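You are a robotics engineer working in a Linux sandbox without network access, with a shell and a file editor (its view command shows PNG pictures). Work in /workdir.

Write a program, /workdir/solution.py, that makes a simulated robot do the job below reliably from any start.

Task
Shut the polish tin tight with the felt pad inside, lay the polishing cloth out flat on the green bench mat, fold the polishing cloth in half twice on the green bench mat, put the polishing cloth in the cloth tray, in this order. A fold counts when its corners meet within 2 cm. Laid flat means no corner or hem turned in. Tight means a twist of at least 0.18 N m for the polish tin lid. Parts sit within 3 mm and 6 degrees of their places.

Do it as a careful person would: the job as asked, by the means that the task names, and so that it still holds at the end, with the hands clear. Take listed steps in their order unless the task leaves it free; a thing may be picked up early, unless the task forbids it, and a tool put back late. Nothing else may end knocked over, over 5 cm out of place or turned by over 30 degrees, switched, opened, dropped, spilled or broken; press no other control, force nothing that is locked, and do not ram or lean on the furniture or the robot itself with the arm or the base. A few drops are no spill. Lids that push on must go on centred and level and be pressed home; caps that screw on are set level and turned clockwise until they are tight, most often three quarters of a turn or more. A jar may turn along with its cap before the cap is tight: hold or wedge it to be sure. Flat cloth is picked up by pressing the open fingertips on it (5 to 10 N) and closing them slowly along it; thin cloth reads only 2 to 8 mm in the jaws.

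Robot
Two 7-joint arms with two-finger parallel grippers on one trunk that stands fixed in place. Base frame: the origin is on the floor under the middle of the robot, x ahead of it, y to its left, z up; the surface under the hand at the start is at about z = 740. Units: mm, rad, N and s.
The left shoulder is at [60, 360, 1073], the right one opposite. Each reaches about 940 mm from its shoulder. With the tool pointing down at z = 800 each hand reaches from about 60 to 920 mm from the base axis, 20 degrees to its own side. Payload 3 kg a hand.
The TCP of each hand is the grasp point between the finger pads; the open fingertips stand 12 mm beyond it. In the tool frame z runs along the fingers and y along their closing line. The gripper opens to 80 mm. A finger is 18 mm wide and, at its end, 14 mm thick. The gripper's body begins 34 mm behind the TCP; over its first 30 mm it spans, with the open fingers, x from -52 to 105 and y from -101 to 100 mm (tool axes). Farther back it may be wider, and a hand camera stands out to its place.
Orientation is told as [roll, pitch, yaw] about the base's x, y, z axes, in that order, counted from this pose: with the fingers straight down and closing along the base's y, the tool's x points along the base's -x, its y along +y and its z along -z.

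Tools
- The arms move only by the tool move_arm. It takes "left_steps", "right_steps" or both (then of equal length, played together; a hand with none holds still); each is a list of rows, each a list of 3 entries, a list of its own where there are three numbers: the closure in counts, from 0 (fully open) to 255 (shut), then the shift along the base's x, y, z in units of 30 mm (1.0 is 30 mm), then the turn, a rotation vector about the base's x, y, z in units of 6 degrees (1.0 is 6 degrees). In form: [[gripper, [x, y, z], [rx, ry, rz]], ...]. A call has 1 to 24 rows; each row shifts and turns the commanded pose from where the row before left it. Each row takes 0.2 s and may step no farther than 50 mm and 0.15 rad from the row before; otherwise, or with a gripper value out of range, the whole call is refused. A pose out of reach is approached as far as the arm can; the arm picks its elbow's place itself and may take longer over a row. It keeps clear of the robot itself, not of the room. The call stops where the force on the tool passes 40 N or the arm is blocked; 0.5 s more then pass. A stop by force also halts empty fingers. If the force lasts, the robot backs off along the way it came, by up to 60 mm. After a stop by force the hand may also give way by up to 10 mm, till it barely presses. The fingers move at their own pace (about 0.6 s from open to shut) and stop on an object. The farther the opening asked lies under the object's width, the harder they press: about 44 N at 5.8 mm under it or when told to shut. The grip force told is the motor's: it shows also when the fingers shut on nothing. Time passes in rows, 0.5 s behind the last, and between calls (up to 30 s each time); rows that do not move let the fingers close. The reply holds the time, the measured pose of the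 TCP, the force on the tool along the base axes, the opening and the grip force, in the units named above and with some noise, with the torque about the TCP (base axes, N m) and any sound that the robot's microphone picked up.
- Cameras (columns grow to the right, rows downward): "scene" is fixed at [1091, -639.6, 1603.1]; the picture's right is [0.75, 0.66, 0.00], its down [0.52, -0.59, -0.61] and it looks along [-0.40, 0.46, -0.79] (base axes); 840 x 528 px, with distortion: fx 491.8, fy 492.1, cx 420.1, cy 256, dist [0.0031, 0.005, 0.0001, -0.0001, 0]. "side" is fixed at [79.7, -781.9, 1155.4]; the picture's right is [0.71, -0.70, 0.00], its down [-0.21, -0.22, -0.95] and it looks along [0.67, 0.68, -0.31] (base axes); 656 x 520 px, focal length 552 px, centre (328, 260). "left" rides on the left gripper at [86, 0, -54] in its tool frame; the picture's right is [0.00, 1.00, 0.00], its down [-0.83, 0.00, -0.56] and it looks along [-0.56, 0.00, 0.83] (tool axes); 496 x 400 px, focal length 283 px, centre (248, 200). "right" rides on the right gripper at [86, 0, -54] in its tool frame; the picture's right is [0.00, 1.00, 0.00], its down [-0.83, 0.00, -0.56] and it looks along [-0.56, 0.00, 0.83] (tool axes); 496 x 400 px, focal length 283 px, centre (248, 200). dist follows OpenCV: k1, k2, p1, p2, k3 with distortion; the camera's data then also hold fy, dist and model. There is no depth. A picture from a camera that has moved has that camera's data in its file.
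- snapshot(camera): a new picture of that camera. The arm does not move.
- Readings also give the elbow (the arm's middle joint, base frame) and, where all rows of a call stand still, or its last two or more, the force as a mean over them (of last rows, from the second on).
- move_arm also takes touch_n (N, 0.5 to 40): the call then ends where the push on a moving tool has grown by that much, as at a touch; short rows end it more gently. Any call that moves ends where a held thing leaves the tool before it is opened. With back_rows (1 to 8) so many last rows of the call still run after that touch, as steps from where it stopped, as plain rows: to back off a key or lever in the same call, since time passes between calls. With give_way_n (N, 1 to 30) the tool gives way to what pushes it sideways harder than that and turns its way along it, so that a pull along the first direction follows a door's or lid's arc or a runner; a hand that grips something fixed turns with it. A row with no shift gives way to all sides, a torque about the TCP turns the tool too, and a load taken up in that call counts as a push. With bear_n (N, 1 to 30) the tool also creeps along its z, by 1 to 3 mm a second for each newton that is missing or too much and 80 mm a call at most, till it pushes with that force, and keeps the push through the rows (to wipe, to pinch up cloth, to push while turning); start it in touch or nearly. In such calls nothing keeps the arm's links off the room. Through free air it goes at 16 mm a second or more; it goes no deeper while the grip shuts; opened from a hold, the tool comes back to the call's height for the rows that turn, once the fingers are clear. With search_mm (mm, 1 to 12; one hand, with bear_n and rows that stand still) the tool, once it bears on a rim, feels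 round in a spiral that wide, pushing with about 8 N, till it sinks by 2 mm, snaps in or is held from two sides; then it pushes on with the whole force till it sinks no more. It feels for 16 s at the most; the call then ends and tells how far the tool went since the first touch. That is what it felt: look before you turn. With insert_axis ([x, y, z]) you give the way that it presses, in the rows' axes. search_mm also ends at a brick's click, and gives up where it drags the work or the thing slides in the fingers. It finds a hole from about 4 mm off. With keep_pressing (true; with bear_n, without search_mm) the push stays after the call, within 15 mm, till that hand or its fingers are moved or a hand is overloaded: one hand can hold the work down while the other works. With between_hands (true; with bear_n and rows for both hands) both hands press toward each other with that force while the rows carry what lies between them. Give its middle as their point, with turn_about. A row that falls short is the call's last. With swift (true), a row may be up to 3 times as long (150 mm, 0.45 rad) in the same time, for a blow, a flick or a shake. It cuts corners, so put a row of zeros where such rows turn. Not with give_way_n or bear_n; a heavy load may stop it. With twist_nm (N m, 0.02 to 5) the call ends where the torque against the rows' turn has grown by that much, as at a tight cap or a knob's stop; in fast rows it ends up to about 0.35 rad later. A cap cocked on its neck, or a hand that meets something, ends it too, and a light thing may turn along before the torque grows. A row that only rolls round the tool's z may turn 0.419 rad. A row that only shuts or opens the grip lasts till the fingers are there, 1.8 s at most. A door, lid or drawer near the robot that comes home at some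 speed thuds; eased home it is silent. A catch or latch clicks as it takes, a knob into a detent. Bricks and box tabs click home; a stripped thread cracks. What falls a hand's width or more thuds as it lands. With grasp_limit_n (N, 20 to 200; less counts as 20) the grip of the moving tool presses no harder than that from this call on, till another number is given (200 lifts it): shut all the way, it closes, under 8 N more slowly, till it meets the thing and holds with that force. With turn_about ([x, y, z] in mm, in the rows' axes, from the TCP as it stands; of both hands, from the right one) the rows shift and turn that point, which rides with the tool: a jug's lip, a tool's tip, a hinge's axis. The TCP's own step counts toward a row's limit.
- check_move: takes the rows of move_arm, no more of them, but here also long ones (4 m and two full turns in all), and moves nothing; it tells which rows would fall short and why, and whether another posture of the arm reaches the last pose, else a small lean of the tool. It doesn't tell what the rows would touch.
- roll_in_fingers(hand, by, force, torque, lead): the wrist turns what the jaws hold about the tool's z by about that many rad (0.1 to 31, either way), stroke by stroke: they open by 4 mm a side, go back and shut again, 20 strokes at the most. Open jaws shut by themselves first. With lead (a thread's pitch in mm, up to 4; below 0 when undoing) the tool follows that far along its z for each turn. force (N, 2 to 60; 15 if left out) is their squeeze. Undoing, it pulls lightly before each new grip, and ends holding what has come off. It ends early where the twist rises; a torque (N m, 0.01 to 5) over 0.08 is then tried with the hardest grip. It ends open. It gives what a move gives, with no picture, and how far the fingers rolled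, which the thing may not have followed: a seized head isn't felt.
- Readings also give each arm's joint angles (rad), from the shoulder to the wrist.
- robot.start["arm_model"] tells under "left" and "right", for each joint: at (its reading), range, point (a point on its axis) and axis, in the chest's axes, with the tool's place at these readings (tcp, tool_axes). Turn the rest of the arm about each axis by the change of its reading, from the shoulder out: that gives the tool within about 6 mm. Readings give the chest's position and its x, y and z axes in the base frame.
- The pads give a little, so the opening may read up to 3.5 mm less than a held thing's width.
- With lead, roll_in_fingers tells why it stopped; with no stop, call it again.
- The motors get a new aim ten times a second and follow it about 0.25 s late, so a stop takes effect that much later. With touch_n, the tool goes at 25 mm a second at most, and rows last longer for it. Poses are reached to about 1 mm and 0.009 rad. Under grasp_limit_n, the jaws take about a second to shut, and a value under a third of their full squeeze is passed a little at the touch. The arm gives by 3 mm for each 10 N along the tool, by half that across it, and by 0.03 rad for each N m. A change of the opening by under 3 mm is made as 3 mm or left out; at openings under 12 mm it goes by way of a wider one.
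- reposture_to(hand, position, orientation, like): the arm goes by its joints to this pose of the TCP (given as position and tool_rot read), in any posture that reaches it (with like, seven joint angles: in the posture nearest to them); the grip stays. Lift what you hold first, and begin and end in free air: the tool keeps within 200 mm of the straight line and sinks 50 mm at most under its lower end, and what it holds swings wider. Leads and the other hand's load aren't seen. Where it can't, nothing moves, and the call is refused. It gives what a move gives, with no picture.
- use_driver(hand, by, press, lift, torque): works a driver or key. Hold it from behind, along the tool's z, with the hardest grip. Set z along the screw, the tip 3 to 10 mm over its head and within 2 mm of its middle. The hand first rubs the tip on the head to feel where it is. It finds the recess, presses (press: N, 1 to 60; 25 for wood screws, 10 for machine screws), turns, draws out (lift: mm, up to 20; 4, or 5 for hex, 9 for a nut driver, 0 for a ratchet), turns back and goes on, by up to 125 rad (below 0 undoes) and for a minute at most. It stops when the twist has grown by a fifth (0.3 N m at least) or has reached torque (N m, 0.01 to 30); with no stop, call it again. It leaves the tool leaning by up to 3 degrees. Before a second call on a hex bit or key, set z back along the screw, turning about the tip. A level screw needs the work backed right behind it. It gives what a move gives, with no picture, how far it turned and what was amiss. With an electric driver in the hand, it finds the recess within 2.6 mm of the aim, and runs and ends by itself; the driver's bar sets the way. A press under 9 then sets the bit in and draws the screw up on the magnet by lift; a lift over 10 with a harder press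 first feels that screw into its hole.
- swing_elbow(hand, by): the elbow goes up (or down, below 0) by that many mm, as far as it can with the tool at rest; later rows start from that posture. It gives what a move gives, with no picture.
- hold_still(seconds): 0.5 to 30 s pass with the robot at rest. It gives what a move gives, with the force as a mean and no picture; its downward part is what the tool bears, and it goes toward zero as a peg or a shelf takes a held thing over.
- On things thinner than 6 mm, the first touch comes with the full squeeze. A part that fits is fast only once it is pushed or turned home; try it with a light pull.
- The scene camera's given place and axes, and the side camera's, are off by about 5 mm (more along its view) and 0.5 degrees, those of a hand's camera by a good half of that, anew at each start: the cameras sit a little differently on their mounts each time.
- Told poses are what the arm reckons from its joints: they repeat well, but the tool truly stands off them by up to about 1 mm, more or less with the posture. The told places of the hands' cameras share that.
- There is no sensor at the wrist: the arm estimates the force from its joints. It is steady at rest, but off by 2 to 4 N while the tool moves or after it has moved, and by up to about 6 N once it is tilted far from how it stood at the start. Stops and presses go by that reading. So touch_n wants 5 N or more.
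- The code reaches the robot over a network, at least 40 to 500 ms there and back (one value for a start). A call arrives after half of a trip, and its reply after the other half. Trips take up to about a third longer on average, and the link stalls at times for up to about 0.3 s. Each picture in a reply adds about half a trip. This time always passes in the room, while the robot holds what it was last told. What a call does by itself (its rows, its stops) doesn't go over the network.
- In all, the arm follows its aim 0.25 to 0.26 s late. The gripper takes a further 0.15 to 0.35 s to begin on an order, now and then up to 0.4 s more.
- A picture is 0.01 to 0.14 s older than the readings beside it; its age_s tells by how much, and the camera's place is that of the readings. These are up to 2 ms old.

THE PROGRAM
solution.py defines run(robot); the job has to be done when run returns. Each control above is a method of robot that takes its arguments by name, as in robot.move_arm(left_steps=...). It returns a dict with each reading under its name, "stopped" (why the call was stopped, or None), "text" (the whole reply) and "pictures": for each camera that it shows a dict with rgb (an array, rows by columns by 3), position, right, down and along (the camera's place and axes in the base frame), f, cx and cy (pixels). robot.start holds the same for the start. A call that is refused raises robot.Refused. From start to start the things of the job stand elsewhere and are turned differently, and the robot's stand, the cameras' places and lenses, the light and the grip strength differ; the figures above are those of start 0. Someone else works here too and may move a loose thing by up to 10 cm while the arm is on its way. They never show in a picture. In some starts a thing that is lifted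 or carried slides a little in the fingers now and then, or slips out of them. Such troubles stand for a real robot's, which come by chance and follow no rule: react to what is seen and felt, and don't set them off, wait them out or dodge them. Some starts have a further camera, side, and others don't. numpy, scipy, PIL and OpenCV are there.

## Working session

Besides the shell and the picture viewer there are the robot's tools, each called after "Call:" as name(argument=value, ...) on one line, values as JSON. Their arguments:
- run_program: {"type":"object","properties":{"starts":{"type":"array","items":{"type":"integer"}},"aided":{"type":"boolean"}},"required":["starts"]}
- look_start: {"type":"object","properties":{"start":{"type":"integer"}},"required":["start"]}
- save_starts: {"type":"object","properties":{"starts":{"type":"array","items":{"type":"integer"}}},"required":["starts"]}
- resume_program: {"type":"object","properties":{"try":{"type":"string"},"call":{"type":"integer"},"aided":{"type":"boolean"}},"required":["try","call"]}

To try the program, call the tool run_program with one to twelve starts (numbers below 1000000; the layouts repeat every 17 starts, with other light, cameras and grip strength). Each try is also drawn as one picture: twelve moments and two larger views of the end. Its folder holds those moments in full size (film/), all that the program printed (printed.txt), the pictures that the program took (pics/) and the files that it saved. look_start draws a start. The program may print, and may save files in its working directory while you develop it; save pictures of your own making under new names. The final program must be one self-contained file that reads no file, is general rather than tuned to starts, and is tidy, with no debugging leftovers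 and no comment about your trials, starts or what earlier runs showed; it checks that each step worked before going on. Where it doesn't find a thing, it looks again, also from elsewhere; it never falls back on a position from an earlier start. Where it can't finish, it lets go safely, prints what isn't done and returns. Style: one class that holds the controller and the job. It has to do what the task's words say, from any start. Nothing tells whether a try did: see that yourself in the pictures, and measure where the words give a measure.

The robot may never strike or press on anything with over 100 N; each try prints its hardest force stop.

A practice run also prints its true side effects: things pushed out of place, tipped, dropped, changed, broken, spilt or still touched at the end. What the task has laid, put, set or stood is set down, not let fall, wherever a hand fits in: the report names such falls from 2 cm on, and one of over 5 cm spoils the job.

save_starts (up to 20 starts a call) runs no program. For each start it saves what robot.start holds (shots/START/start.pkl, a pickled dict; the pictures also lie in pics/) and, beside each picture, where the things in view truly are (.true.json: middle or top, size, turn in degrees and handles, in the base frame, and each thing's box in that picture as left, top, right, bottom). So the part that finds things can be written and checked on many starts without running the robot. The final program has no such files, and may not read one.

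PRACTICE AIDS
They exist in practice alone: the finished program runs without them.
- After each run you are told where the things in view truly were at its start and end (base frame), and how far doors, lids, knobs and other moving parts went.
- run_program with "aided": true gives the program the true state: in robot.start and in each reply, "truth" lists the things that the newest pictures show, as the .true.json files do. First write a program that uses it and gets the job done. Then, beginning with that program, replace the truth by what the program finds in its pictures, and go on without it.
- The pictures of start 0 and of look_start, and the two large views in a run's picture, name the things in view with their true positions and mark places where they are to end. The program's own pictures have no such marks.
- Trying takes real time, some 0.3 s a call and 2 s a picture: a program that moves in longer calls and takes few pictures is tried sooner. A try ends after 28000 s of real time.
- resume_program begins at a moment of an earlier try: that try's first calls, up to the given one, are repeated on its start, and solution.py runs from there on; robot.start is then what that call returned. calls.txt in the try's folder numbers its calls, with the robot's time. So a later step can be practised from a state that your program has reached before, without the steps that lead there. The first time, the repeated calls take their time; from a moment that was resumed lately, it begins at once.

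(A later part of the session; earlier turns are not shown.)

```bash
cd /workdir/src; cat b_motion.py f_fold.py g_fold2.py
```

```text
    # ------------------------------------------------------------------ arms

    def position(self, hand):
        return np.array(self.reading[hand + "_position"], float)

    def axes(self, hand):
        return Rotation.from_euler("xyz", self.reading[hand + "_tool_rot"]).as_matrix() @ TOOL_DOWN

    def yaw(self, hand):
        """The hand's turn about the vertical, counted within the wrist's range."""
        low = -235.0 if hand == "left" else -125.0
        return (bearing(-self.axes(hand)[:, 0]) - low) % 360.0 + low

    def width(self, hand):
        return self.reading[hand + "_grip_width"]

    def load(self, hand):
        """The upward force on a hand, as a mean where the last move ended at rest."""
        return self.reading.get(hand + "_mean force", self.reading[hand + "_force"])[2]

    def play(self, rows, **options):
        """Play rows of (opening, shift, rotation vector in rad) for each hand; tell whether all were played."""
        for first in range(0, len(next(iter(rows.values()))), 24):
            steps = {}
            for hand, own in rows.items():
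                own = own[first:first + 24]
                self.opening[hand] = own[-1][0]
                steps[hand + "_steps"] = [
                    [closure(opening), (np.array(shift) / 30.0).tolist(), (np.degrees(turn) / 6.0).tolist()]
                    for opening, shift, turn in own]
            self.reading = self.robot.move_arm(**steps, **options)
            if self.reading["stopped"] or "out of reach" in self.reading["text"]:
                return False
        return True

    def move(self, paths, step=48.0, settle=0, **options):
        """Go straight through each hand's list of (position, axes, opening); None keeps a value."""
        now = {hand: (self.position(hand), self.axes(hand), self.opening[hand]) for hand in paths}
        rows = {hand: [] for hand in paths}
        for goals in zip(*paths.values()):
            legs = {}
            for hand, goal in zip(paths, goals):
                goal = tuple(old if new is None else new for old, new in zip(now[hand], goal))
                turn = Rotation.from_matrix(goal[1] @ now[hand][1].T).as_rotvec()
                legs[hand] = (goal[2], goal[0] - now[hand][0], turn)
                now[hand] = goal
            count = max(int(max(np.linalg.norm(shift) / step, np.linalg.norm(turn) / 0.14)) + 1
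                        for _, shift, turn in legs.values())
            for hand, (opening, shift, turn) in legs.items():
                rows[hand] += [(opening, shift / count, turn / count)] * count
        for hand in rows:
            rows[hand] += [(now[hand][2], STILL, STILL)] * settle
        return self.play(rows, **options)

    def rise(self, hands, height, **options):
        return self.move({hand: [(self.position(hand) + [0, 0, height], None, None)] for hand in hands}, **options)

    @staticmethod
    def within_reach(hand, position, axes):
        """Whether the wrist, 207 mm behind the TCP and 88 mm off its axis, lies within the arm's length."""
        wrist = position - 207.0 * axes[:, 2] - SHOULDER[hand]
        along = wrist @ axes[:, 2]
        return np.hypot(along, np.linalg.norm(wrist - along * axes[:, 2]) - 88.0) <= 702.0

    def lean_to_reach(self, hand, position, yaw=None, most=45):
        """The least lean away from the shoulder that reaches a place, and the tool's axes with it."""
        outward = bearing(position - SHOULDER[hand])
        for lean in range(most + 1):
            axes = tool_axes(outward if yaw is None else yaw, lean, outward)
            if self.within_reach(hand, position, axes):
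                break
        return lean, axes

    # --------------------------------------------------------------- folding

    def pair(self, middle, z, angle, half, lean=0.0, trail=0.0):
        """Poses of both hands at the ends of a line, fingers closing across it and cameras outside.

        The left wrist leans outward and the right one aside, which keeps the arms apart on a short line.
        """
        left, right = at(middle + half * heading(angle), z), at(middle - half * heading(angle), z)
        axes = tool_axes(angle - 180.0, lean) if lean else self.lean_to_reach("left", left, angle - 180.0)[1]
        return {"left": (left, axes, None),
                "right": (right, tool_axes(angle, trail, angle - 90.0), None)}

    def carry(self, pairs, **options):
        return self.move({hand: [poses[hand] for poses in pairs] for hand in HANDS}, **options)

    @staticmethod
    def edge_on(outline, spot, way):
        """Where a line through a spot crosses the outline, nearest to that spot."""
        aside = np.abs((outline - spot) @ [-way[1], way[0]])
        along = (outline - spot) @ way
        near = along[(aside < 30.0) & (np.abs(along) < 40.0)]
        return spot + way * np.median(near) if len(near) else spot

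    def press_down(self, forces, unloaded):
        """Lower the hands step by step till each bears its force, counted from the reading in free air."""
        for _ in range(6):
            lack = {hand: force + unloaded[hand] - self.load(hand) for hand, force in forces.items()}
            print("  lack", np.array(list(lack.values())), np.array([self.position(hand)[2] for hand in forces]))
            if all(abs(force) < 1.5 for force in lack.values()):
                return
            self.play({hand: [(self.opening[hand], [0, 0, -np.clip(0.6 * force, -3.0, 6.0)], STILL)]
                       + [(self.opening[hand], STILL, STILL)] * 4 for hand, force in lack.items()})

    def pinch(self, grips, opening):
        """Press the open fingertips on the cloth and close them along it; grips maps a hand to (spot, axes, force)."""
        for _ in range(4):
            self.move({hand: [(at(spot, 790.0), axes, opening)] for hand, (spot, axes, _) in grips.items()}, settle=3)
            unloaded = {hand: self.load(hand) for hand in grips}
            self.move({hand: [(at(spot, 761.0), axes, opening)] for hand, (spot, axes, _) in grips.items()},
                      step=10.0, settle=3)
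            self.press_down({hand: force for hand, (_, _, force) in grips.items()}, unloaded)
            self.play({hand: [(0.0, STILL, STILL)] for hand in grips}, grasp_limit_n=200)
            self.play({hand: [(0.0, [0, 0, 0.25 * force], STILL)] * 2 + [(0.0, STILL, STILL)] * 4
                       for hand, (_, _, force) in grips.items()})
            print("  pinched", [self.width(hand) for hand in grips])
            grips = {hand: grip for hand, grip in grips.items() if not 1.2 < self.width(hand) < 12.0}
            if not grips:
                return True
            opening += 6.0
        return False

    def put_back(self, grips):
        """Lower the hands to where they took the cloth."""
        self.move({hand: [(at(spot, max(self.position(hand)[2] - 40.0, 766.0)), axes, None), (at(spot, 766.0), axes, None)]
                   for hand, (spot, axes, _) in grips.items()}, step=15.0)

    def let_go(self, hands, opening=22.0):
        self.move({hand: [(None, None, opening)] for hand in hands}, settle=1)
        self.rise(hands, 60.0)

    def smooth_off(self, way):
        """Let go at a crease, and slide the fingers behind it toward it, which takes up the upper layers' excess."""
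        upright = tool_axes(bearing(way) - 90.0)
        self.move({"left": [(None, None, None)], "right": [(self.position("right") - at(3.7 * way, 0.0), upright, None)]},
                  settle=3)
        unloaded = {hand: self.load(hand) for hand in HANDS}
        self.play({hand: [(opening, at(4.2 * way, 0.0), STILL) for opening in (13.0, 22.0, 30.0)]
                   + [(30.0, STILL, STILL)] * 3 for hand in HANDS})
        self.move({hand: [(at(self.position(hand)[:2] - 3.0 * way, 764.0), None, None)] for hand in HANDS}, settle=3)
        self.press_down(dict.fromkeys(HANDS, 5.0), unloaded)
        self.move({hand: [(self.position(hand) + at(WIPE[hand] * way, 0.0), None, None)] for hand in HANDS}, step=3.5, settle=2)
        self.rise(HANDS, 60.0)

    def lift_cloth(self, grips, opening, poses):
        """Pinch the cloth with both hands and lift it through the poses; a hand that loses it pinches again."""
        empty = grips
        for _ in range(4):
            if not self.pinch(empty, opening):
                break
            if self.carry(poses, step=20.0):
                return True
            self.put_back(grips)
            empty = {hand: grip for hand, grip in grips.items() if self.width(hand) < 1.2}
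            print("  lost", list(empty))
            if not empty:
                break
        return False

    def lay_over(self, crease, angle, way, half, slide, *leans):
        """Draw the hanging cloth over the mat, so that its layers trail out taut, and let go at the crease."""
        poses = [self.pair(crease - way * back + heading(angle) * slide * min((back - 18.0) / 87.0, 1.0), z, angle, half,
                           *leans) for back, z in LAY_PATH]
        return self.carry(poses[:1], step=25.0, settle=3) and self.carry(poses[1:], step=18.0)

    def fold_across(self, corners):
        """Lift the flat cloth by the middle of its side hems and lay it down doubled."""
        hems = {"left": corners[[0, 3]], "right": corners[[1, 2]]}
        middle, line = corners.mean(0), hems["left"].mean(0) - hems["right"].mean(0)
        hover = self.pair(middle, 905.0, bearing(line), CLOTH_SIDE / 2 - 10.0)
        self.move({hand: [(*hover[hand][:2], OPEN)] for hand in HANDS}, settle=2)
        spots = {}
        for hand, inward in (("left", -unit(line)), ("right", unit(line))):
            outline = self.patch([self.look(hand)], "yellow", CLOTH_Z)
            if outline is None:
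                return False
            middle = self.corners_near(outline, hems[hand]).mean(0)
            spots[hand] = self.edge_on(outline, middle, inward) + 16.0 * inward + [OFF[hand], 0.0]
        middle, line = (spots["left"] + spots["right"]) / 2, spots["left"] - spots["right"]
        angle, half = bearing(line), np.linalg.norm(line) / 2
        grips = {"left": (spots["left"], tool_axes(angle - 180.0), 8.0), "right": (spots["right"], tool_axes(angle), 8.0)}
        way = heading(-SKEW)
        crease = np.array([self.mat[0, 0] + 162.0, self.mat[:, 1].mean()]) + way * CLOTH_SIDE / 4
        done = (self.lift_cloth(grips, W1, [self.pair(middle, z, angle, half + TENSION) for z in (850.0, 945.0)])
                and self.lay_over(crease, 90.0 - SKEW, way, half + TENSION, SLIDE1))
        if not done:
            self.put_back(grips)
        self.let_go(HANDS)
        return done

    def peer_at(self, targets, lean=12.0):
        """Close, slanting pictures of the cloth; targets maps a hand to (spot, heading to look along)."""
        paths = {hand: [self.parked(hand)] for hand in HANDS}
        for hand, (spot, way) in targets.items():
            axes = tool_axes(bearing(way), lean)
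            camera = at(spot, CLOTH_Z) - 150.0 * axes @ CAMERA_AXES[2]
            paths[hand] = [(camera - axes @ CAMERA_PLACE, axes, OPEN)]
        self.move(paths, settle=2)
        return {hand: self.look(hand) for hand in targets}

    def layer_edges(self, view, spot, inward, length, widest=25.0):
        """How far inward of a spot the cloth begins, and how much farther an upper layer's dark edge lies (or 0)."""
        depths, sides = np.arange(-25.0, widest + 25.0, 0.25), np.arange(-length / 2, length / 2 + 0.1, 1.0)
        spots = spot + depths[None, :, None] * inward + sides[:, None, None] * np.array([-inward[1], inward[0]])
        rgb = np.nan_to_num(self.colours(view, spots, CLOTH_Z))
        begins = (np.cumsum(self.painted(rgb, "yellow"), axis=1) > 4).argmax(1) - 4
        shade = np.log(cv2.GaussianBlur(rgb[..., 0], (0, 0), sigmaX=1.2, sigmaY=1.0) + 5.0)
        valley = np.minimum(np.roll(shade, 6, axis=1), np.roll(shade, -6, axis=1)) - shade
        gaps, slopes = np.meshgrid(np.arange(2.0, widest, 0.25), np.arange(-0.16, 0.161, 0.01))
        hem = np.polyval(np.polyfit(sides, depths[begins], 1), sides)
        lines = hem + gaps[..., None] + slopes[..., None] * sides
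        darkness = map_coordinates(valley, np.broadcast_arrays(np.arange(len(sides)), (lines - depths[0]) * 4), order=1)
        darkness = darkness.clip(-0.1, 0.1).mean(2)
        self.dark = darkness.max()
        return hem.mean(), gaps.flat[darkness.argmax()] * (darkness.max() > 0.02)

    def folded_corners(self, way):
        """The outline of the folded cloth and its corners: near left, near right, far right, far left."""
        outline = self.find_cloth(self.mat.mean(0))
        diagonals = DIAGONALS @ [way, [-way[1], way[0]]]
        return outline, outline[(outline @ diagonals.T).argmax(0)].astype(float)

    @staticmethod
    def is_rectangle(outline, length, width):
        sides = sorted(cv2.minAreaRect(outline)[1])
        print("  rect", np.array(sides), round(cv2.contourArea(outline) / (length * width), 2))
        return (-20.0 < sides[1] - length < 45.0 and -20.0 < sides[0] - width < 45.0
                and 0.88 < cv2.contourArea(outline) / (length * width) < 1.25)

    def match_corners(self):
        """Slide the upper layer of the once folded cloth till the corners meet; give its outline and tips, or None."""
        for attempt in range(7):
            outline, tips = self.folded_corners(heading(-SKEW))
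            if not self.is_rectangle(outline, CLOTH_SIDE, CLOTH_SIDE / 2):
                break
            side = unit(tips[3] - tips[2])
            way = np.array([side[1], -side[0]])
            ends = {"left": (tips[0], tips[3], -side), "right": (tips[1], tips[2], side)}
            views = self.peer_at({hand: (tip, way + inward) for hand, (tip, _, inward) in ends.items()})
            aside, short = np.zeros(2), {}
            for hand, (tip, end, inward) in ends.items():
                aside += inward * self.layer_edges(views[hand], tip + 28.0 * way, inward, 26.0)[1]
                excess = max(2.0 * (end - tip) @ way - CLOTH_SIDE, 0.0)
                widest = max(25.0, excess + 15.0)
                short[hand] = self.layer_edges(views[hand], tip + 28.0 * inward, way, 26.0, widest)[1] or -excess
            print("  match", "aside", aside @ side, "short", short)
            fits = {hand: -12.0 < gap < 3.5 + attempt / 2 for hand, gap in short.items()}
            if np.linalg.norm(aside) < 3.5 + attempt / 2 and all(fits.values()):
                return outline, tips
            strokes = {}
            for hand, (tip, end, inward) in ends.items():
                shift = -0.85 * aside - way * (short[hand] + 2.0) * (not fits[hand])
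                shift = shift + 3.0 * unit(shift)
                start = (end - 70.0 * way if shift @ way > 0 else tip + (max(short[hand], 0.0) + 22.0) * way)
                start = start + inward * (22.0 + max(aside @ inward, 0.0))
                if shift.any():
                    strokes[hand] = (start, start + shift)
            self.drag(strokes)
        return None

    def fold_along(self, outline, tips):
        """Lift the doubled cloth by the middle of its hems and of its crease and lay it down in four layers."""
        hem, back = tips[:2].mean(0), tips[2:].mean(0)
        way = unit(back - hem)
        side = np.array([-way[1], way[0]])
        stations = [np.mean([self.edge_on(outline, spot + sign * CLOTH_SIDE / 2 * side, side) for sign in (-1, 1)], 0)
                    for spot in (hem + 40.0 * way, back - 40.0 * way)]
        print("  MID edge-tips", (stations[0] - hem) @ side, (stations[1] - back) @ side)
        hem = hem + side * ((stations[0] - hem) @ side + LEAD[0])
        back = back + side * ((stations[1] - back) @ side + LEAD[1])
        back = self.edge_on(outline, back, way) - INSET * way
        way = unit(back - hem)
        for _ in range(3):
            view = self.peer_at({"left": (hem, way)})["left"]
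            edges = np.array([self.layer_edges(view, hem + aside * side, way, 30.0) for aside in (-26.0, 26.0)])
            lower, upper = edges[:, 0].max(), edges.sum(1).min()
            print("  edges", edges.ravel())
            if upper - lower > 10.5:
                break
            start = hem + way * (upper + 16.0)
            self.drag({"left": (start, start + way * (15.0 - upper + lower))})
        hem = hem + way * (max(lower + 3.5, upper - 8.5) + 3.8)
        middle, half, angle = (hem + back) / 2, np.linalg.norm(back - hem) / 2, bearing(way) + 180.0
        hover = self.pair(middle, 830.0, angle, half, 24.0)
        self.move({hand: [hover[hand]] for hand in HANDS})
        grips = {"left": (hem, hover["left"][1], LFORCE), "right": (back, tool_axes(angle), FORCE)}
        poses = [self.pair(middle, z, angle, half + TENSION, 24.0, trail) for z, trail in ((810.0, 0.0), (945.0, 15.0))]
        done = (self.lift_cloth(grips, WR, poses)
                and self.lay_over(self.mat[0] + [130.0, 60.0], SPINE_HEADING - 90.0, heading(SPINE_HEADING), half + TENSION, SLIDE, 24.0, 18.0))
        if done:
            self.smooth_off(heading(SPINE_HEADING))
        else:
            self.put_back(grips)
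            self.let_go(HANDS)
        return done
```

```bash
cd /workdir/src; cat c_camera.py e_spread.py; cd ../dev; cat var.sh e74.py e89.py e92.py full.sh tab.py; ls
```

```text
    # --------------------------------------------------------------- cameras

    def calibrate(self, hand, picture):
        """Find a hand camera's mount error and colour cast from the fingers' dark pads and grey metal."""
        share = np.linspace(0.15, 0.85, 12)[:, None]
        half = self.width(hand) / 2
        edges = []
        for side in (-1, 1):
            outer, inner = side * (half + 8.6), side * (half + 7.3)
            for start, end in (([9, outer, 11.5], [9, outer, -7]), ([9, inner, -7], [-9, inner, -7])):
                edges.append(np.array(start) * (1 - share) + np.array(end) * share)
        points = np.vstack(edges) - CAMERA_PLACE
        sides = np.sign(points[:, 1])
        centre = np.array([picture["cx"], picture["cy"]]) - 0.5

        def pixels(shift, turn=STILL):
            seen = (points - shift) @ Rotation.from_rotvec(turn).as_matrix() @ CAMERA_AXES.T
            return centre + picture["f"] * seen[..., :2] / seen[..., 2:]

        def slope(image, spots):
            return map_coordinates(cv2.Sobel(image, cv2.CV_32F, 1, 0), [spots[..., 1], spots[..., 0]], order=1)

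        grey = cv2.GaussianBlur(picture["rgb"].astype(np.float32).mean(2), (0, 0), 0.8)
        shifts = np.array(list(itertools.product(np.arange(-12.0, 12.1, 0.8), repeat=3)))
        contrast = slope(cv2.GaussianBlur(np.log(grey + 10), (0, 0), 1.5), pixels(shifts[:, None])) * sides
        shift = shifts[np.sqrt(contrast.clip(0)).mean(1).argmax()]
        found = pixels(shift)
        across = np.arange(-4.0, 4.1, 0.25)
        profile = slope(grey, found[:, None] + np.outer(across, [1, 0])) * sides[:, None]
        weight = (profile - 0.5 * profile.max(1, keepdims=True)).clip(1e-9)
        found[:, 0] += weight @ across / weight.sum(1)

        def misfit(error):
            model = pixels(error[:3], error[3:]).reshape(4, -1, 2)
            normals = np.array([unit(edge[-1] - edge[0])[::-1] * [1, -1] for edge in model])
            distances = ((found.reshape(model.shape) - model) * normals[:, None]).sum(2)
            return np.r_[distances.ravel(), error[:3] / 3.0, error[3:] / 0.005]

        fit = least_squares(misfit, np.r_[shift, STILL], loss="soft_l1", x_scale=[1, 1, 1, 0.01, 0.01, 0.01])
        if np.median(np.abs(fit.fun[:-6])) > 0.5:
            return False
        columns, rows = np.round(found + np.outer(sides, [6, 0])).astype(int).T
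        metal = picture["rgb"][rows, columns].mean(0)
        self.mount[hand], self.white[hand] = fit.x, metal / metal.mean()
        return True

    def look(self, hand):
        """A new picture of a hand's camera, with the camera's place and axes corrected."""
        picture = self.robot.snapshot(camera=hand)["pictures"][hand]
        tool = np.array([picture["right"], picture["down"], picture["along"]]).T @ CAMERA_AXES
        error = self.mount[hand]
        return {"rgb": (picture["rgb"] / self.white[hand]).astype(np.float32),
                "place": np.array(picture["position"]) + tool @ error[:3],
                "axes": CAMERA_AXES @ Rotation.from_rotvec(error[3:]).as_matrix().T @ tool.T,
                "centre": np.array([picture["cx"], picture["cy"]]) - 0.5,
                "focal": picture["f"]}

    @staticmethod
    def colours(view, spots, z):
        """The colours seen at a 2-d array of level spots at a height; NaN where the picture doesn't reach."""
        seen = (np.dstack([spots, np.full(spots.shape[:2], z)]) - view["place"]) @ view["axes"].T
        pixels = (view["centre"] + view["focal"] * seen[..., :2] / seen[..., 2:].clip(1.0)).astype(np.float32)
        return cv2.remap(view["rgb"], pixels[..., 0], pixels[..., 1], cv2.INTER_LINEAR,
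                         borderValue=(np.nan,) * 3)

    def plan_view(self, view, low, high, z):
        """The picture as seen from above at 1 mm a pixel: columns are x and rows are y, from the low corner on."""
        spots = np.dstack(np.meshgrid(np.arange(low[0], high[0]), np.arange(low[1], high[1])))
        return self.colours(view, spots, z)

    @staticmethod
    def painted(rgb, colour):
        red, green, blue = np.moveaxis(np.nan_to_num(rgb), -1, 0)
        if colour == "yellow":
            return (red > 1.02 * green) & (blue < 0.85 * green)
        if colour == "green":
            return (green > 1.15 * red + 2) & (green > 1.05 * blue)
        return (blue > 1.6 * red + 8) & (blue > 1.15 * green)

    @staticmethod
    def outline(mask, low):
        """The outline of the largest patch of a plan view's mask, or None."""
        mask = cv2.medianBlur(mask.astype(np.uint8), 3)
        contours = cv2.findContours(mask, cv2.RETR_EXTERNAL, cv2.CHAIN_APPROX_NONE)[0]
        largest = max(contours, key=cv2.contourArea, default=None)
        if largest is None or cv2.contourArea(largest) < 2500:
            return None
        return (largest[:, 0] + low).astype(np.float32)

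    # ------------------------------------------------------- laying the cloth flat

    def parked(self, hand):
        return at((640.0, 0.85 * SHOULDER[hand][1]), 940.0), tool_axes(), None

    def view_from_above(self, spot):
        """Look down on a spot of the bench with the right hand's camera, the left hand out of the way."""
        self.move({"left": [self.parked("left")],
                   "right": [(at(spot - [75, 0], 1040.0), tool_axes(0, -10), OPEN)]})
        return self.look("right")

    def patch(self, views, colour, z):
        """The outline of what has that colour in all the views."""
        low, high = np.array([480.0, -620.0]), np.array([1060.0, 330.0])
        masks = [self.painted(self.plan_view(view, low, high, z), colour) for view in views]
        return self.outline(np.all(masks, axis=0), low)

    def find(self, name, colour, z, spot, off_centre):
        """The outline of a coloured thing, looked for from above a spot and then from either side of it."""
        for spot in spot + np.array([[0, 0], [0, 180], [0, -180]]):
            for _ in range(3):
                self.view = self.view_from_above(spot)
                outline = self.patch([self.view], colour, z)
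                if outline is None:
                    break
                middle = (outline.min(0) + outline.max(0)) / 2
                if np.linalg.norm(middle - spot) < off_centre:
                    return outline
                spot = middle
        raise Unfinished(f"the {name} is not found")

    def find_cloth(self, spot):
        return self.find("cloth", "yellow", CLOTH_Z, spot, 140.0)

    @staticmethod
    def stroke(hand, outline, spot, shift, depth):
        """A drag by a shift, begun as near to a spot as the depth inside the outline and the hand's reach allow."""
        low = outline.min(0) - 2
        mask = np.zeros((np.ptp(outline, axis=0) + 5).astype(int)[::-1], np.uint8)
        cv2.fillPoly(mask, [np.round(outline - low).astype(np.int32)], 1)
        depths = cv2.distanceTransform(mask, cv2.DIST_L2, cv2.DIST_MASK_PRECISE)
        starts = np.argwhere(depths >= min(depth, depths.max()))[:, ::-1] + low
        stretch = np.linalg.norm([starts - SHOULDER[hand][:2], starts + shift - SHOULDER[hand][:2]], axis=2).max(0)
        start = starts[(np.linalg.norm(starts - spot, axis=1) + 10.0 * (stretch - DRAG_REACH).clip(0)).argmin()]
        return start, start + shift

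    def drag(self, strokes, force=7.0):
        """Press shut fingertips on the cloth and slide it; strokes maps a hand to (from, to)."""
        paths = {hand: [self.parked(hand)] * 3 for hand in HANDS}
        for hand, (start, end) in strokes.items():
            far = max(start, end, key=lambda spot: np.linalg.norm(spot - SHOULDER[hand][:2]))
            lean, axes = self.lean_to_reach(hand, at(far, 765.0), most=26)
            sine, cosine = np.sin(np.radians(lean)), np.cos(np.radians(lean))
            edge = FINGERTIP * sine - FINGER_HALF_WIDTH * cosine * (lean > 3)
            spot = start - edge * unit(far - SHOULDER[hand][:2])
            height = CLOTH_Z + 8.0 + FINGERTIP * cosine + FINGER_HALF_WIDTH * sine
            slant = unit(end - start) * 30.0 * (np.linalg.norm(end - start) > 60.0)
            paths[hand] = [(at(spot + slant, 820.0), axes, 0.0), (at(spot + slant, height + 25.0), axes, 0.0),
                           (at(spot, height), axes, 0.0)]
        if not self.move(paths):
            self.rise(strokes, 40.0)
            return
        count = min(int(max(np.linalg.norm(end - start) for start, end in strokes.values()) / 8.0) + 1, 18)
        self.play({hand: [(0.0, STILL, STILL)] * 6 + [(0.0, at((end - start) / count, 0), STILL)] * count
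                   for hand, (start, end) in strokes.items()}, bear_n=force, insert_axis=[0, 0, -1])
        self.rise(strokes, 40.0)

    @staticmethod
    def corner(outline, place):
        """The sharp tip of an outline that is nearest to a place and on that side of the cloth, or None."""
        winding, angles = np.sign(cv2.contourArea(outline, True)), []
        for span in (16, 9):
            back, ahead = np.roll(outline, span, axis=0) - outline, np.roll(outline, -span, axis=0) - outline
            angles.append(np.degrees(np.arctan2(winding * (ahead[:, 0] * back[:, 1] - ahead[:, 1] * back[:, 0]),
                                                (ahead * back).sum(1))) % 360.0)
        angles = np.mean(angles, axis=0)
        spokes = outline - outline.mean(0)
        facing = spokes @ unit(place - outline.mean(0)) > 0.75 * np.linalg.norm(spokes, axis=1)
        tips = np.flatnonzero(facing & (angles < 128.0) & (angles <= minimum_filter1d(angles, 19, mode="wrap")))
        if not len(tips):
            return None
        best = tips[np.linalg.norm(outline[tips] - place, axis=1).argmin()]
        return (outline[best] - unit(back[best] + ahead[best])).astype(float)

    def corners_near(self, outline, places):
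        """The outline's tips at the places where corners are expected; a place itself where it shows none."""
        tips = [self.corner(outline, place) for place in places]
        return np.array([place if tip is None or np.linalg.norm(tip - place) > 15.0 else tip
                         for place, tip in zip(places, tips)])

    @staticmethod
    def hem_dent(outline, first, second, outward):
        """The point where the hem between two corner places stays farthest short of them, and by how much."""
        share = (outline - first) @ (second - first) / np.sum((second - first) ** 2)
        short = (first - outline) @ outward
        hem = np.flatnonzero((np.abs(share - 0.5) < 0.38) & (short < CLOTH_SIDE / 3))
        if not len(hem):
            return (first + second) / 2, 0.0
        hem = hem[short[hem] > short[hem].max() - 1.5]
        deepest = hem[np.abs(share[hem] - np.median(share[hem])).argmin()]
        return outline[deepest].astype(float), short[deepest]

    def spreading_strokes(self, outline, places, slack):
        """The drags that bring the cloth nearer to lying flat with its corners at the places; none if it does."""
        cover = cv2.contourArea(outline) / CLOTH_SIDE ** 2
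        if cover < 0.45:
            strokes = {}
            for hand, side, edge in (("left", 1, self.mat[1]), ("right", -1, self.mat[0])):
                tip = outline[(side * outline[:, 1]).argmax()]
                strokes[hand] = self.stroke(hand, outline, tip, np.array([0.0, edge[1] - side * 11.0 - tip[1]]), 10.0)
            return strokes
        faults, tucked = [], []
        for place, diagonal in zip(places, DIAGONALS):
            outermost = outline[(outline @ diagonal).argmax()]
            corner = self.corner(outline, place)
            if cover > 0.78 and (corner is None or np.linalg.norm(outermost - corner) > 70.0):
                tucked.append((place, unit(diagonal), (place - outermost) @ unit(diagonal)))
                continue
            corner = outermost if corner is None else corner
            faults.append((np.linalg.norm(place - corner), corner, place - corner))
        if tucked and all(size < 25.0 for size, _, _ in faults):
            place, outward, flap = tucked[0]
            start = place - outward * (2.0 * flap + 35.0)
            return {"left" if outward[1] > 0 else "right": (start, start - outward * (2.0 * flap + 25.0))}
        if max(size for size, _, _ in faults) < 25.0:
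            for index in (0, 1, 3):
                outward = (DIAGONALS[index] + DIAGONALS[(index + 1) % 4]) / 2
                spot, short = self.hem_dent(outline, places[index], places[(index + 1) % 4], outward)
                faults.append((short, spot, outward * short))
        strokes = {}
        for size, spot, miss in sorted(faults, key=lambda fault: -fault[0]):
            hand = "left" if spot[1] + miss[1] > places[:, 1].mean() else "right"
            clear = hand not in strokes and all(np.linalg.norm(spot - start) > 300.0 for start, _ in strokes.values())
            if clear and size > (4.5 if strokes else slack):
                strokes[hand] = self.stroke(hand, outline, spot, miss + 3.0 * unit(miss), 6.0 if size > 60.0 else 14.0)
        return strokes

    def lay_flat(self):
        """Drag the cloth's corners and hems out till it lies flat and square on the mat; give its corners."""
        middle = self.mat.mean(0)
        half = CLOTH_SIDE / 2
        centre = np.array([self.mat[0, 0] + half + 18.0,
                           np.clip(0.0, self.mat[0, 1] + half + 35.0, self.mat[1, 1] - half - 35.0)])
        places = centre + DIAGONALS * half - np.outer(DIAGONALS[:, 0], [0.0, SHEAR])
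        for attempt in range(30):
            outline = self.find_cloth(middle)
            if 0.45 < cv2.contourArea(outline) / CLOTH_SIDE ** 2 < 0.75:
                self.move({"right": [(at(middle - [0, 150], 980.0), tool_axes(60), OPEN)]}, settle=1)
                shared = self.patch([self.view, self.look("right")], "yellow", CLOTH_Z)
                outline = outline if shared is None else shared
            strokes = self.spreading_strokes(outline, places, np.interp(attempt, [13, 25], [7.0, 14.0]))
            if not strokes:
                return self.corners_near(outline, places)
            self.drag(strokes)
        raise Unfinished("the cloth does not lie flat")
#!/bin/bash
# var.sh exp start 'A=1;B=2'
cd /workdir/dev; ./m2.sh $1 $2; echo "$3" >> /workdir/solution.py; echo "print('VAR $3')" >> /workdir/solution.py
class D(Dev):
    def pinch(s,grips,*a):
        P=np.array(s.robot.truth['polishing cloth']['own_corners']); ok=PolishJob.pinch(s,grips,*a)
        s.look('left'); Q=np.array(s.robot.truth['polishing cloth']['own_corners']); print('PULL',np.linalg.norm((P-Q)[:,:2],axis=1)); return ok
    def close(s,name,h,ways):
        P=np.array(s.robot.truth['polishing cloth']['own_corners']); V=[s.peer_at({h:(P[:,:2].mean(0),heading(w))},0.)[h] for w in ways]
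        for v in V: v['rgb']=v['rgb'].astype(np.float16)
        keep(f'{name}{s.robot.n}',dict(V=V,P=P,top=s.va))
    def fold_along(s,*a):
        ok=super().fold_along(*a); fin2(s); s.close('mat','left',(-53,)); return ok
    def draw_into_tray(s,o,t):
        super().draw_into_tray(o,t); fin(s,t.mean(0)); s.close('tray','right',(-45,))
def run(robot):
    D(Spy(robot)).run()
def T(j): return np.array(j.robot.truth['polishing cloth']['own_corners'])
EVEN=1
class D(Dev):
    def top_corner(s,*a):
        r=super().top_corner(*a); gaps2(T(s)); return r
    def draw_into_tray(s,o,t):
        super().draw_into_tray(o,t); fin(s,t.mean(0))
def run(robot):
    j = begin(robot, D); j.mat=np.array([[552,-267],[979,168.]])
    if EVEN:
        o=j.find("cloth","yellow",CLOTH_Z+3,np.array([700,-120.]),80.); print(j.even_top_layer(o))
    fin2(j); print(j.put_away())
def T(j): return np.array(j.robot.truth['polishing cloth']['own_corners'])
DIAG=0.;YAW=0.
class D(Dev):
    def draw_into_tray(self, outline, tray):
        spine, outward = self.spine_of(outline); al=heading(bearing(outward)+90.); centre=spine-85*outward
        if DIAG:
            out=heading(bearing(outward)+DIAG); d=unit(outward+al); spot=outline[(outline@d).argmax()].astype(float); spot=spot+out*((outline-spot)@out)[np.abs((outline-spot)@[-out[1],out[0]])<9].max()
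        else: out=outward; spot=self.edge_on(outline,spine+RX*al,outward)
        if self.rake(spot, out):
            start, way = self.position("right"), heading(WAY); rel=np.array([(start[:2]-centre)@al,-(start[:2]-centre)@outward]); print('rel',rel)
            goal = tray.mean(0) + GOAL + rel
            path = [(start + at(5.0 * outward, 30.0), tool_axes(bearing(out) + 90.0), None), (at(start[:2] + 40.0 * outward, Z1), None, None)]
            path += [(at(goal - back * way, z), tool_axes(DIAG+YAW), None) for back, z in TPATH]
            if self.move({"right": path}, step=TSTEP):
                self.play({"right": [(opening, at(3.75*heading(DIAG+YAW-90),0), STILL) for opening in (7.5, 15.0, 22.5, 30.0)] + [(30.0, STILL, STILL)] * 2})
        self.let_go(["right"], 30.0); fin(self,tray.mean(0)); raise Unfinished('end')
def run(robot):
    j = begin(robot, D); j.mat=np.array([[552,-267],[979,168.]]); fin2(j)
    try: j.put_away()
    except Unfinished: pass
#!/bin/bash
n=${1:-$(ls /workdir/runs | tail -1 | cut -c1-3)}
for r in /workdir/runs/${n}_*; do L=$r/log.txt; echo "$(basename $r | cut -c10-) n$(grep -c 'spread TRUE' $L) m$(grep -c ' match ' $L)$(grep T-B $L | tail -1 | cut -c9- | tr -s ' ') e$(grep ' edges' $L | tail -1 | tr -d '[]' | awk '{printf "%.0f,%.0f",$3,$5}') st$(sed -n '/MID/,$p' $L | grep -c 'stop=') w$(grep "pinched" $L | tail -1| sed 's/[^0-9. ]//g' | tr -s ' ') $(grep PULL $L | tail -1 | cut -c5- | tr -s ' ') $(grep FOLD2 $L | cut -c12- | sed 's/,z[-0-9]*//g' | tr '\n' '|') $(grep 'raked' $L | awk '{printf "r%s ",$2}') $(grep -c 'left the tool' $L)slip $(grep Stopped $L)"; grep -A24 Traceback $r/printed.txt | tail -3; done
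import sys,glob,re,numpy as np
np.set_printoptions(precision=0,suppress=True,linewidth=200,formatter={'float':lambda v:f'{v:4.0f}'})
R=[]
for n in sys.argv[1:]:
  for f in sorted(glob.glob(f'/workdir/runs/{n}_*/log.txt')):
    L=open(f).read().split('\n')
    def c(l): return np.array([[float(a),float(b)] for a,b in re.findall(r'[ABCD]\((-?\d+),(-?\d+),',l)])
    try:
        tb=[l for l in L if 'T-B' in l]; t0=np.array(re.findall(r'-?\d+\.\d*',tb[0]),float); t=np.array(re.findall(r'-?\d+\.\d*',tb[-1]),float)
        h=c([l for l in L if 'HANG' in l][-1]); F=[c(l) for l in L if 'FOLD2' in l]; m=F[0]; e=F[-1]
    except IndexError: continue
    g=lambda p:[p[0,0]-p[3,0],p[1,0]-p[2,0],p[3,0]-p[2,0]]; y=lambda p:[p[0,1]-p[3,1],p[1,1]-p[2,1],p[3,1]-p[2,1]]
    r=np.r_[t0[0],t0[2],t[0],t[2],g(h),g(m),y(m),g(e),y(e)]; R.append(r)
    print(f.split('/')[3][4:],r[:2],r[2:4],'hang',r[4:7],'mat',r[7:10],r[10:13],'tray',r[13:16],r[16:19])
for r in (np.mean(R,0),np.std(R,0)): print('       ',r[:2],r[2:4],'hang',r[4:7],'mat',r[7:10],r[10:13],'tray',r[13:16],r[16:19])
all.sh
base.py
cal.py
col.py
disc.py
dm.py
ds.pkl
ds.py
ds2.py
ds3.py
e1.py
e10.py
e11.py
e12.py
e13.py
e14.py
e15.py
e16.py
e17.py
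e18.py
e19.py
e2.py
e20.py
e21.py
e22.py
e23.py
e24.py
e25.py
e26.py
e27.py
e28.py
e29.py
e3.py
e30.py
e31.py
e32.py
e33.py
e34.py
e35.py
e36.py
e37.py
e38.py
e39.py
e4.py
e40.py
e41.py
e42.py
e43.py
e44.py
e45.py
e46.py
e47.py
e48.py
e49.py
e5.py
e50.py
e51.py
e52.py
e53.py
e54.py
e55.py
e56.py
e57.py
e58.py
e59.py
e6.py
e60.py
e61.py
e62.py
e63.py
e64.py
e65.py
e66.py
e67.py
e68.py
e69.py
e7.py
e70.py
e71.py
e72.py
e73.py
e74.py
e75.py
e76.py
e77.py
e78.py
e79.py
e8.py
e80.py
e81.py
e82.py
e84.py
e85.py
e86.py
e87.py
e88.py
e89.py
e9.py
e90.py
e91.py
e92.py
e93.py
e94.py
f2.sh
full.sh
h.py
last.sh
lastn.sh
m2.sh
mix.py
mk.sh
mont.py
off.py
r2.sh
show.py
t1.py
t2.py
t3.py
t4.py
tab.py
tin.sh
tops.sh
var.sh
vis.py
```

```bash
cd /workdir/dev; grep -l -i -E "tray|765|-415" e*.py | sort -V | tr '\n' ' '; echo; python tab.py 145; grep -h raked /workdir/runs/145_*/log.txt | cut -c1-20 | tr '\n' ' '; cat base.py | head -90
```

```text
e32.py e45.py e46.py e48.py e49.py e50.py e55.py e59.py e60.py e61.py e64.py e68.py e69.py e74.py e85.py e86.py e87.py e88.py e89.py e90.py e92.py e93.py 
start100 [  -5   -5] [  -7   -5] hang [   0   -7   -7] mat [  -4   -9   -7] [   0   -3    1] tray [  -5  -10   -4] [  -7   -1    2]
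start101 [  -5   -6] [  -4   -5] hang [  -5   -8   -9] mat [  -6   -7   -6] [   0  -12    0] tray [  -4  -10   -1] [  -4  -10    1]
start102 [   6   -4] [  -5   -4] hang [  -7   -6   -8] mat [ -12   -4   -6] [  -3   -6    0] tray [ -15  -11   -3] [ -13    1    2]
start103 [  -4   -7] [  -7   -7] hang [  -8  -10    3] mat [ -11   -7    1] [  -1   -5    5] tray [ -14   -8   -1] [ -23   -2    2]
start104 [  -4   -5] [  -6   -3] hang [  -4   -4   -4] mat [  -6   -6   -2] [  -3   -3    3] tray [  -9   -7    0] [  -7   -2    3]
start105 [  -4   -7] [  -3   -6] hang [  -3   -6   -7] mat [  -6   -5   -7] [   2    0    1] tray [ -12  -11   -4] [ -12   -1    1]
start94 [  -5   -7] [  -5   -7] hang [  -6   -5   -3] mat [  -8   -7   -9] [   1   -4    3] tray [ -11   -7   -7] [  -4   -3    3]
start95 [  -4   -6] [  -7   -5] hang [  -3   -9   -4] mat [  -4   -7   -4] [  -1   -7    6] tray [  -6  -14   10] [  -2    2    2]
start96 [  -4   -9] [  -4   -7] hang [ -11   -9  -14] mat [ -11   -9  -12] [  -5   -3    4] tray [ -12  -14   -9] [  -3    0    4]
start97 [  -4   -5] [  -6   -4] hang [  -3   -7   -2] mat [  -5   -9   -3] [  -3   -8    4] tray [  -8  -10    1] [ -14   -4    1]
start98 [  -4   -5] [  -6   -4] hang [  -6   -9    5] mat [ -10   -7   -1] [  -2  -10    4] tray [ -15   -8    0] [ -14   -5    3]
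start99 [  -5   -9] [ -10   -8] hang [  -7   -7    3] mat [ -10   -6    0] [   2   -3    3] tray [ -12  -12    2] [  -4    0    4]
        [  -3   -6] [  -6   -5] hang [  -5   -7   -4] mat [  -8   -7   -5] [  -1   -5    3] tray [ -10  -10   -1] [  -9   -2    2]
        [   3    2] [   2    1] hang [   3    2    5] mat [   3    1    4] [   2    3    2] tray [   4    2    5] [   6    3    1]
  raked 7.3 [ 745.1    raked 3.3 [ 738.4    raked 3.6 [ 743.5    raked 11.7 [ 743.2   raked 11.7 [ 743.1   raked 8.3 [ 743.4    raked 11.2 [ 744.8   raked 7.7 [ 745.6    raked 3.2 [ 841.7    raked 0.0 [ 831.6    raked 0.0 [ 834.8    raked 0.0 [ 836.8    raked 6.4 [ 743.1    raked 10.2 [ 741.1   raked 12.0 [ 743.    raked 10.1 [ 745.9 import time, json, pickle
import numpy as np, cv2
from scipy.spatial.transform import Rotation as Rot

DOWN = np.diag([-1.0, 1.0, -1.0])
def ori(yaw=0.0, lean=0.0, toward=0.0):
    """yaw about z (deg), then fingers lean by `lean` deg toward base direction `toward` (deg)."""
    t = np.radians(toward)
    axis = np.array([np.sin(t), -np.cos(t), 0.0])
    return Rot.from_rotvec(axis*np.radians(lean)).as_matrix() @ Rot.from_euler('z', yaw, degrees=True).as_matrix() @ DOWN

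class B:
    def __init__(s, robot):
        s.r = robot; s.last = robot.start; s.n = 0; s.t0 = time.time()
        s.grip = {h: float(np.clip(255*(1-s.last[h+'_grip_width']/80), 0, 255)) for h in ('left','right')}
        for h in s.grip:
            if s.last[h+'_finger_force'] > 5: s.grip[h] = 255
        s.truth = robot.start.get('truth')
    def pos(s, h): return np.array(s.last[h+'_position'], float)
    def rot(s, h): return Rot.from_euler('xyz', s.last[h+'_tool_rot']).as_matrix() @ DOWN
    def note(s, rep, tag=''):
        s.n += 1
        if 'left_position' in rep: s.last = rep
        if rep.get('truth'): s.truth = rep['truth']
        o = f"[{s.n}] {tag} t={rep.get('time')} real={time.time()-s.t0:.0f} stop={str(rep.get('stopped'))[:70]}"
        for h in getattr(s,'hands',('left','right')):
            if h+'_position' in rep:
                o += f"\n     {h[0]} p={rep[h+'_position']} r={rep[h+'_tool_rot']} F={rep[h+'_force']} M={rep[h+'_moment']} w={rep[h+'_grip_width']} ff={rep[h+'_finger_force']}"
        extra = [l for l in rep['text'].split('\n') if not l.startswith(('left_','right_','time','chest','left joints','right joints','stopped in'))]
        if extra: o += '\n     ' + ' | '.join(extra)[:500]
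        if not getattr(s,"quiet",False) or rep.get("stopped") or "out of reach" in rep["text"]: print(o)
        return rep
    def cloth(s):
        t = s.truth
        if isinstance(t, dict): t = t.get('things', t)
        for x in t or []:
            if x['name']=='polishing cloth': return x
    def thing(s, name):
        t = s.truth
        if isinstance(t, dict): t = t.get('things', t)
        for x in t or []:
            if x['name']==name: return x
    def snap(s, cam):
        rep = s.r.snapshot(camera=cam); s.n += 1
        if rep.get('truth'): s.truth = rep['truth']
        return rep['pictures'][cam]
    def play(s, paths, tag='', **kw):
        """paths: hand -> list of (p, R, grip) absolute poses."""
        rows = {}
        for h, path in paths.items():
            p, R = s.pos(h), s.rot(h); rr = []
            for q, Q, g in path:
                rr.append([float(g), ((np.array(q)-p)/30).tolist(), (Rot.from_matrix(Q@R.T).as_rotvec()/np.radians(6)).tolist()])
                p, R = np.array(q,float), Q
            rows[h] = rr; s.grip[h] = path[-1][2]
        n = len(next(iter(rows.values()))); s.hands = tuple(rows)
        for i in range(0, n, 24):
            rep = s.note(s.r.move_arm(**{h+'_steps': rr[i:i+24] for h, rr in rows.items()}, **kw), tag)
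            if rep['stopped']: break
        return rep
    def go(s, left=None, right=None, step=40, turn=0.13, wait=0, tag='', **kw):
        """each hand: waypoint (p,R,g) or list of them; None entries keep."""
        T = {h: (t if isinstance(t, list) else [t]) for h, t in (('left',left),('right',right)) if t is not None}
        cur = {h: (s.pos(h), s.rot(h), s.grip[h]) for h in T}
        paths = {h: [] for h in T}
        for k in range(len(next(iter(T.values())))):
            nxt = {h: tuple(c if v is None else v for c, v in zip(cur[h], T[h][k])) for h in T}
            rv = {h: Rot.from_matrix(nxt[h][1]@cur[h][1].T).as_rotvec() for h in T}
            n = max(1, *[int(np.ceil(max(np.linalg.norm(np.array(nxt[h][0])-cur[h][0])/step, np.linalg.norm(rv[h])/turn))) for h in T])
            for h in T:
                for i in range(1, n+1):
                    a = i/n
                    paths[h].append((cur[h][0]+(np.array(nxt[h][0])-cur[h][0])*a, Rot.from_rotvec(rv[h]*a).as_matrix()@cur[h][1], nxt[h][2]))
                cur[h] = (np.array(nxt[h][0],float), nxt[h][1], nxt[h][2])
        for h in T: paths[h] += [paths[h][-1]]*wait
        return s.play(paths, tag, **kw)
    def raw(s, tag='', **kw):
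        s.hands = tuple(h for h in ('left','right') if h+'_steps' in kw)
        for h in s.hands: s.grip[h] = kw[h+'_steps'][-1][0]
        return s.note(s.r.move_arm(**kw), tag)
def cnt(w): return float(np.clip(255*(1-w/80), 0, 255))
def show(b, cam='scene'):
    b.snap(cam); c = b.cloth()
    print('   CLOTH', None if c is None else {k: c[k] for k in c if k not in ('name','corners')})
def pinch(b, targets, w=40, force=7, z0=765, rows=10):
    """targets: hand -> (xy, R)"""
    b.go(**{h: [([*xy, max(z0+40, 0)], R, cnt(w)), ([*xy, z0], R, cnt(w))] for h, (xy, R) in targets.items()}, tag='over')
    for h, (xy, R) in targets.items():
        b.go(**{h: ([*xy, 748], R, cnt(w))}, step=3, touch_n=5, tag='touch')
        g0 = cnt(w)
```

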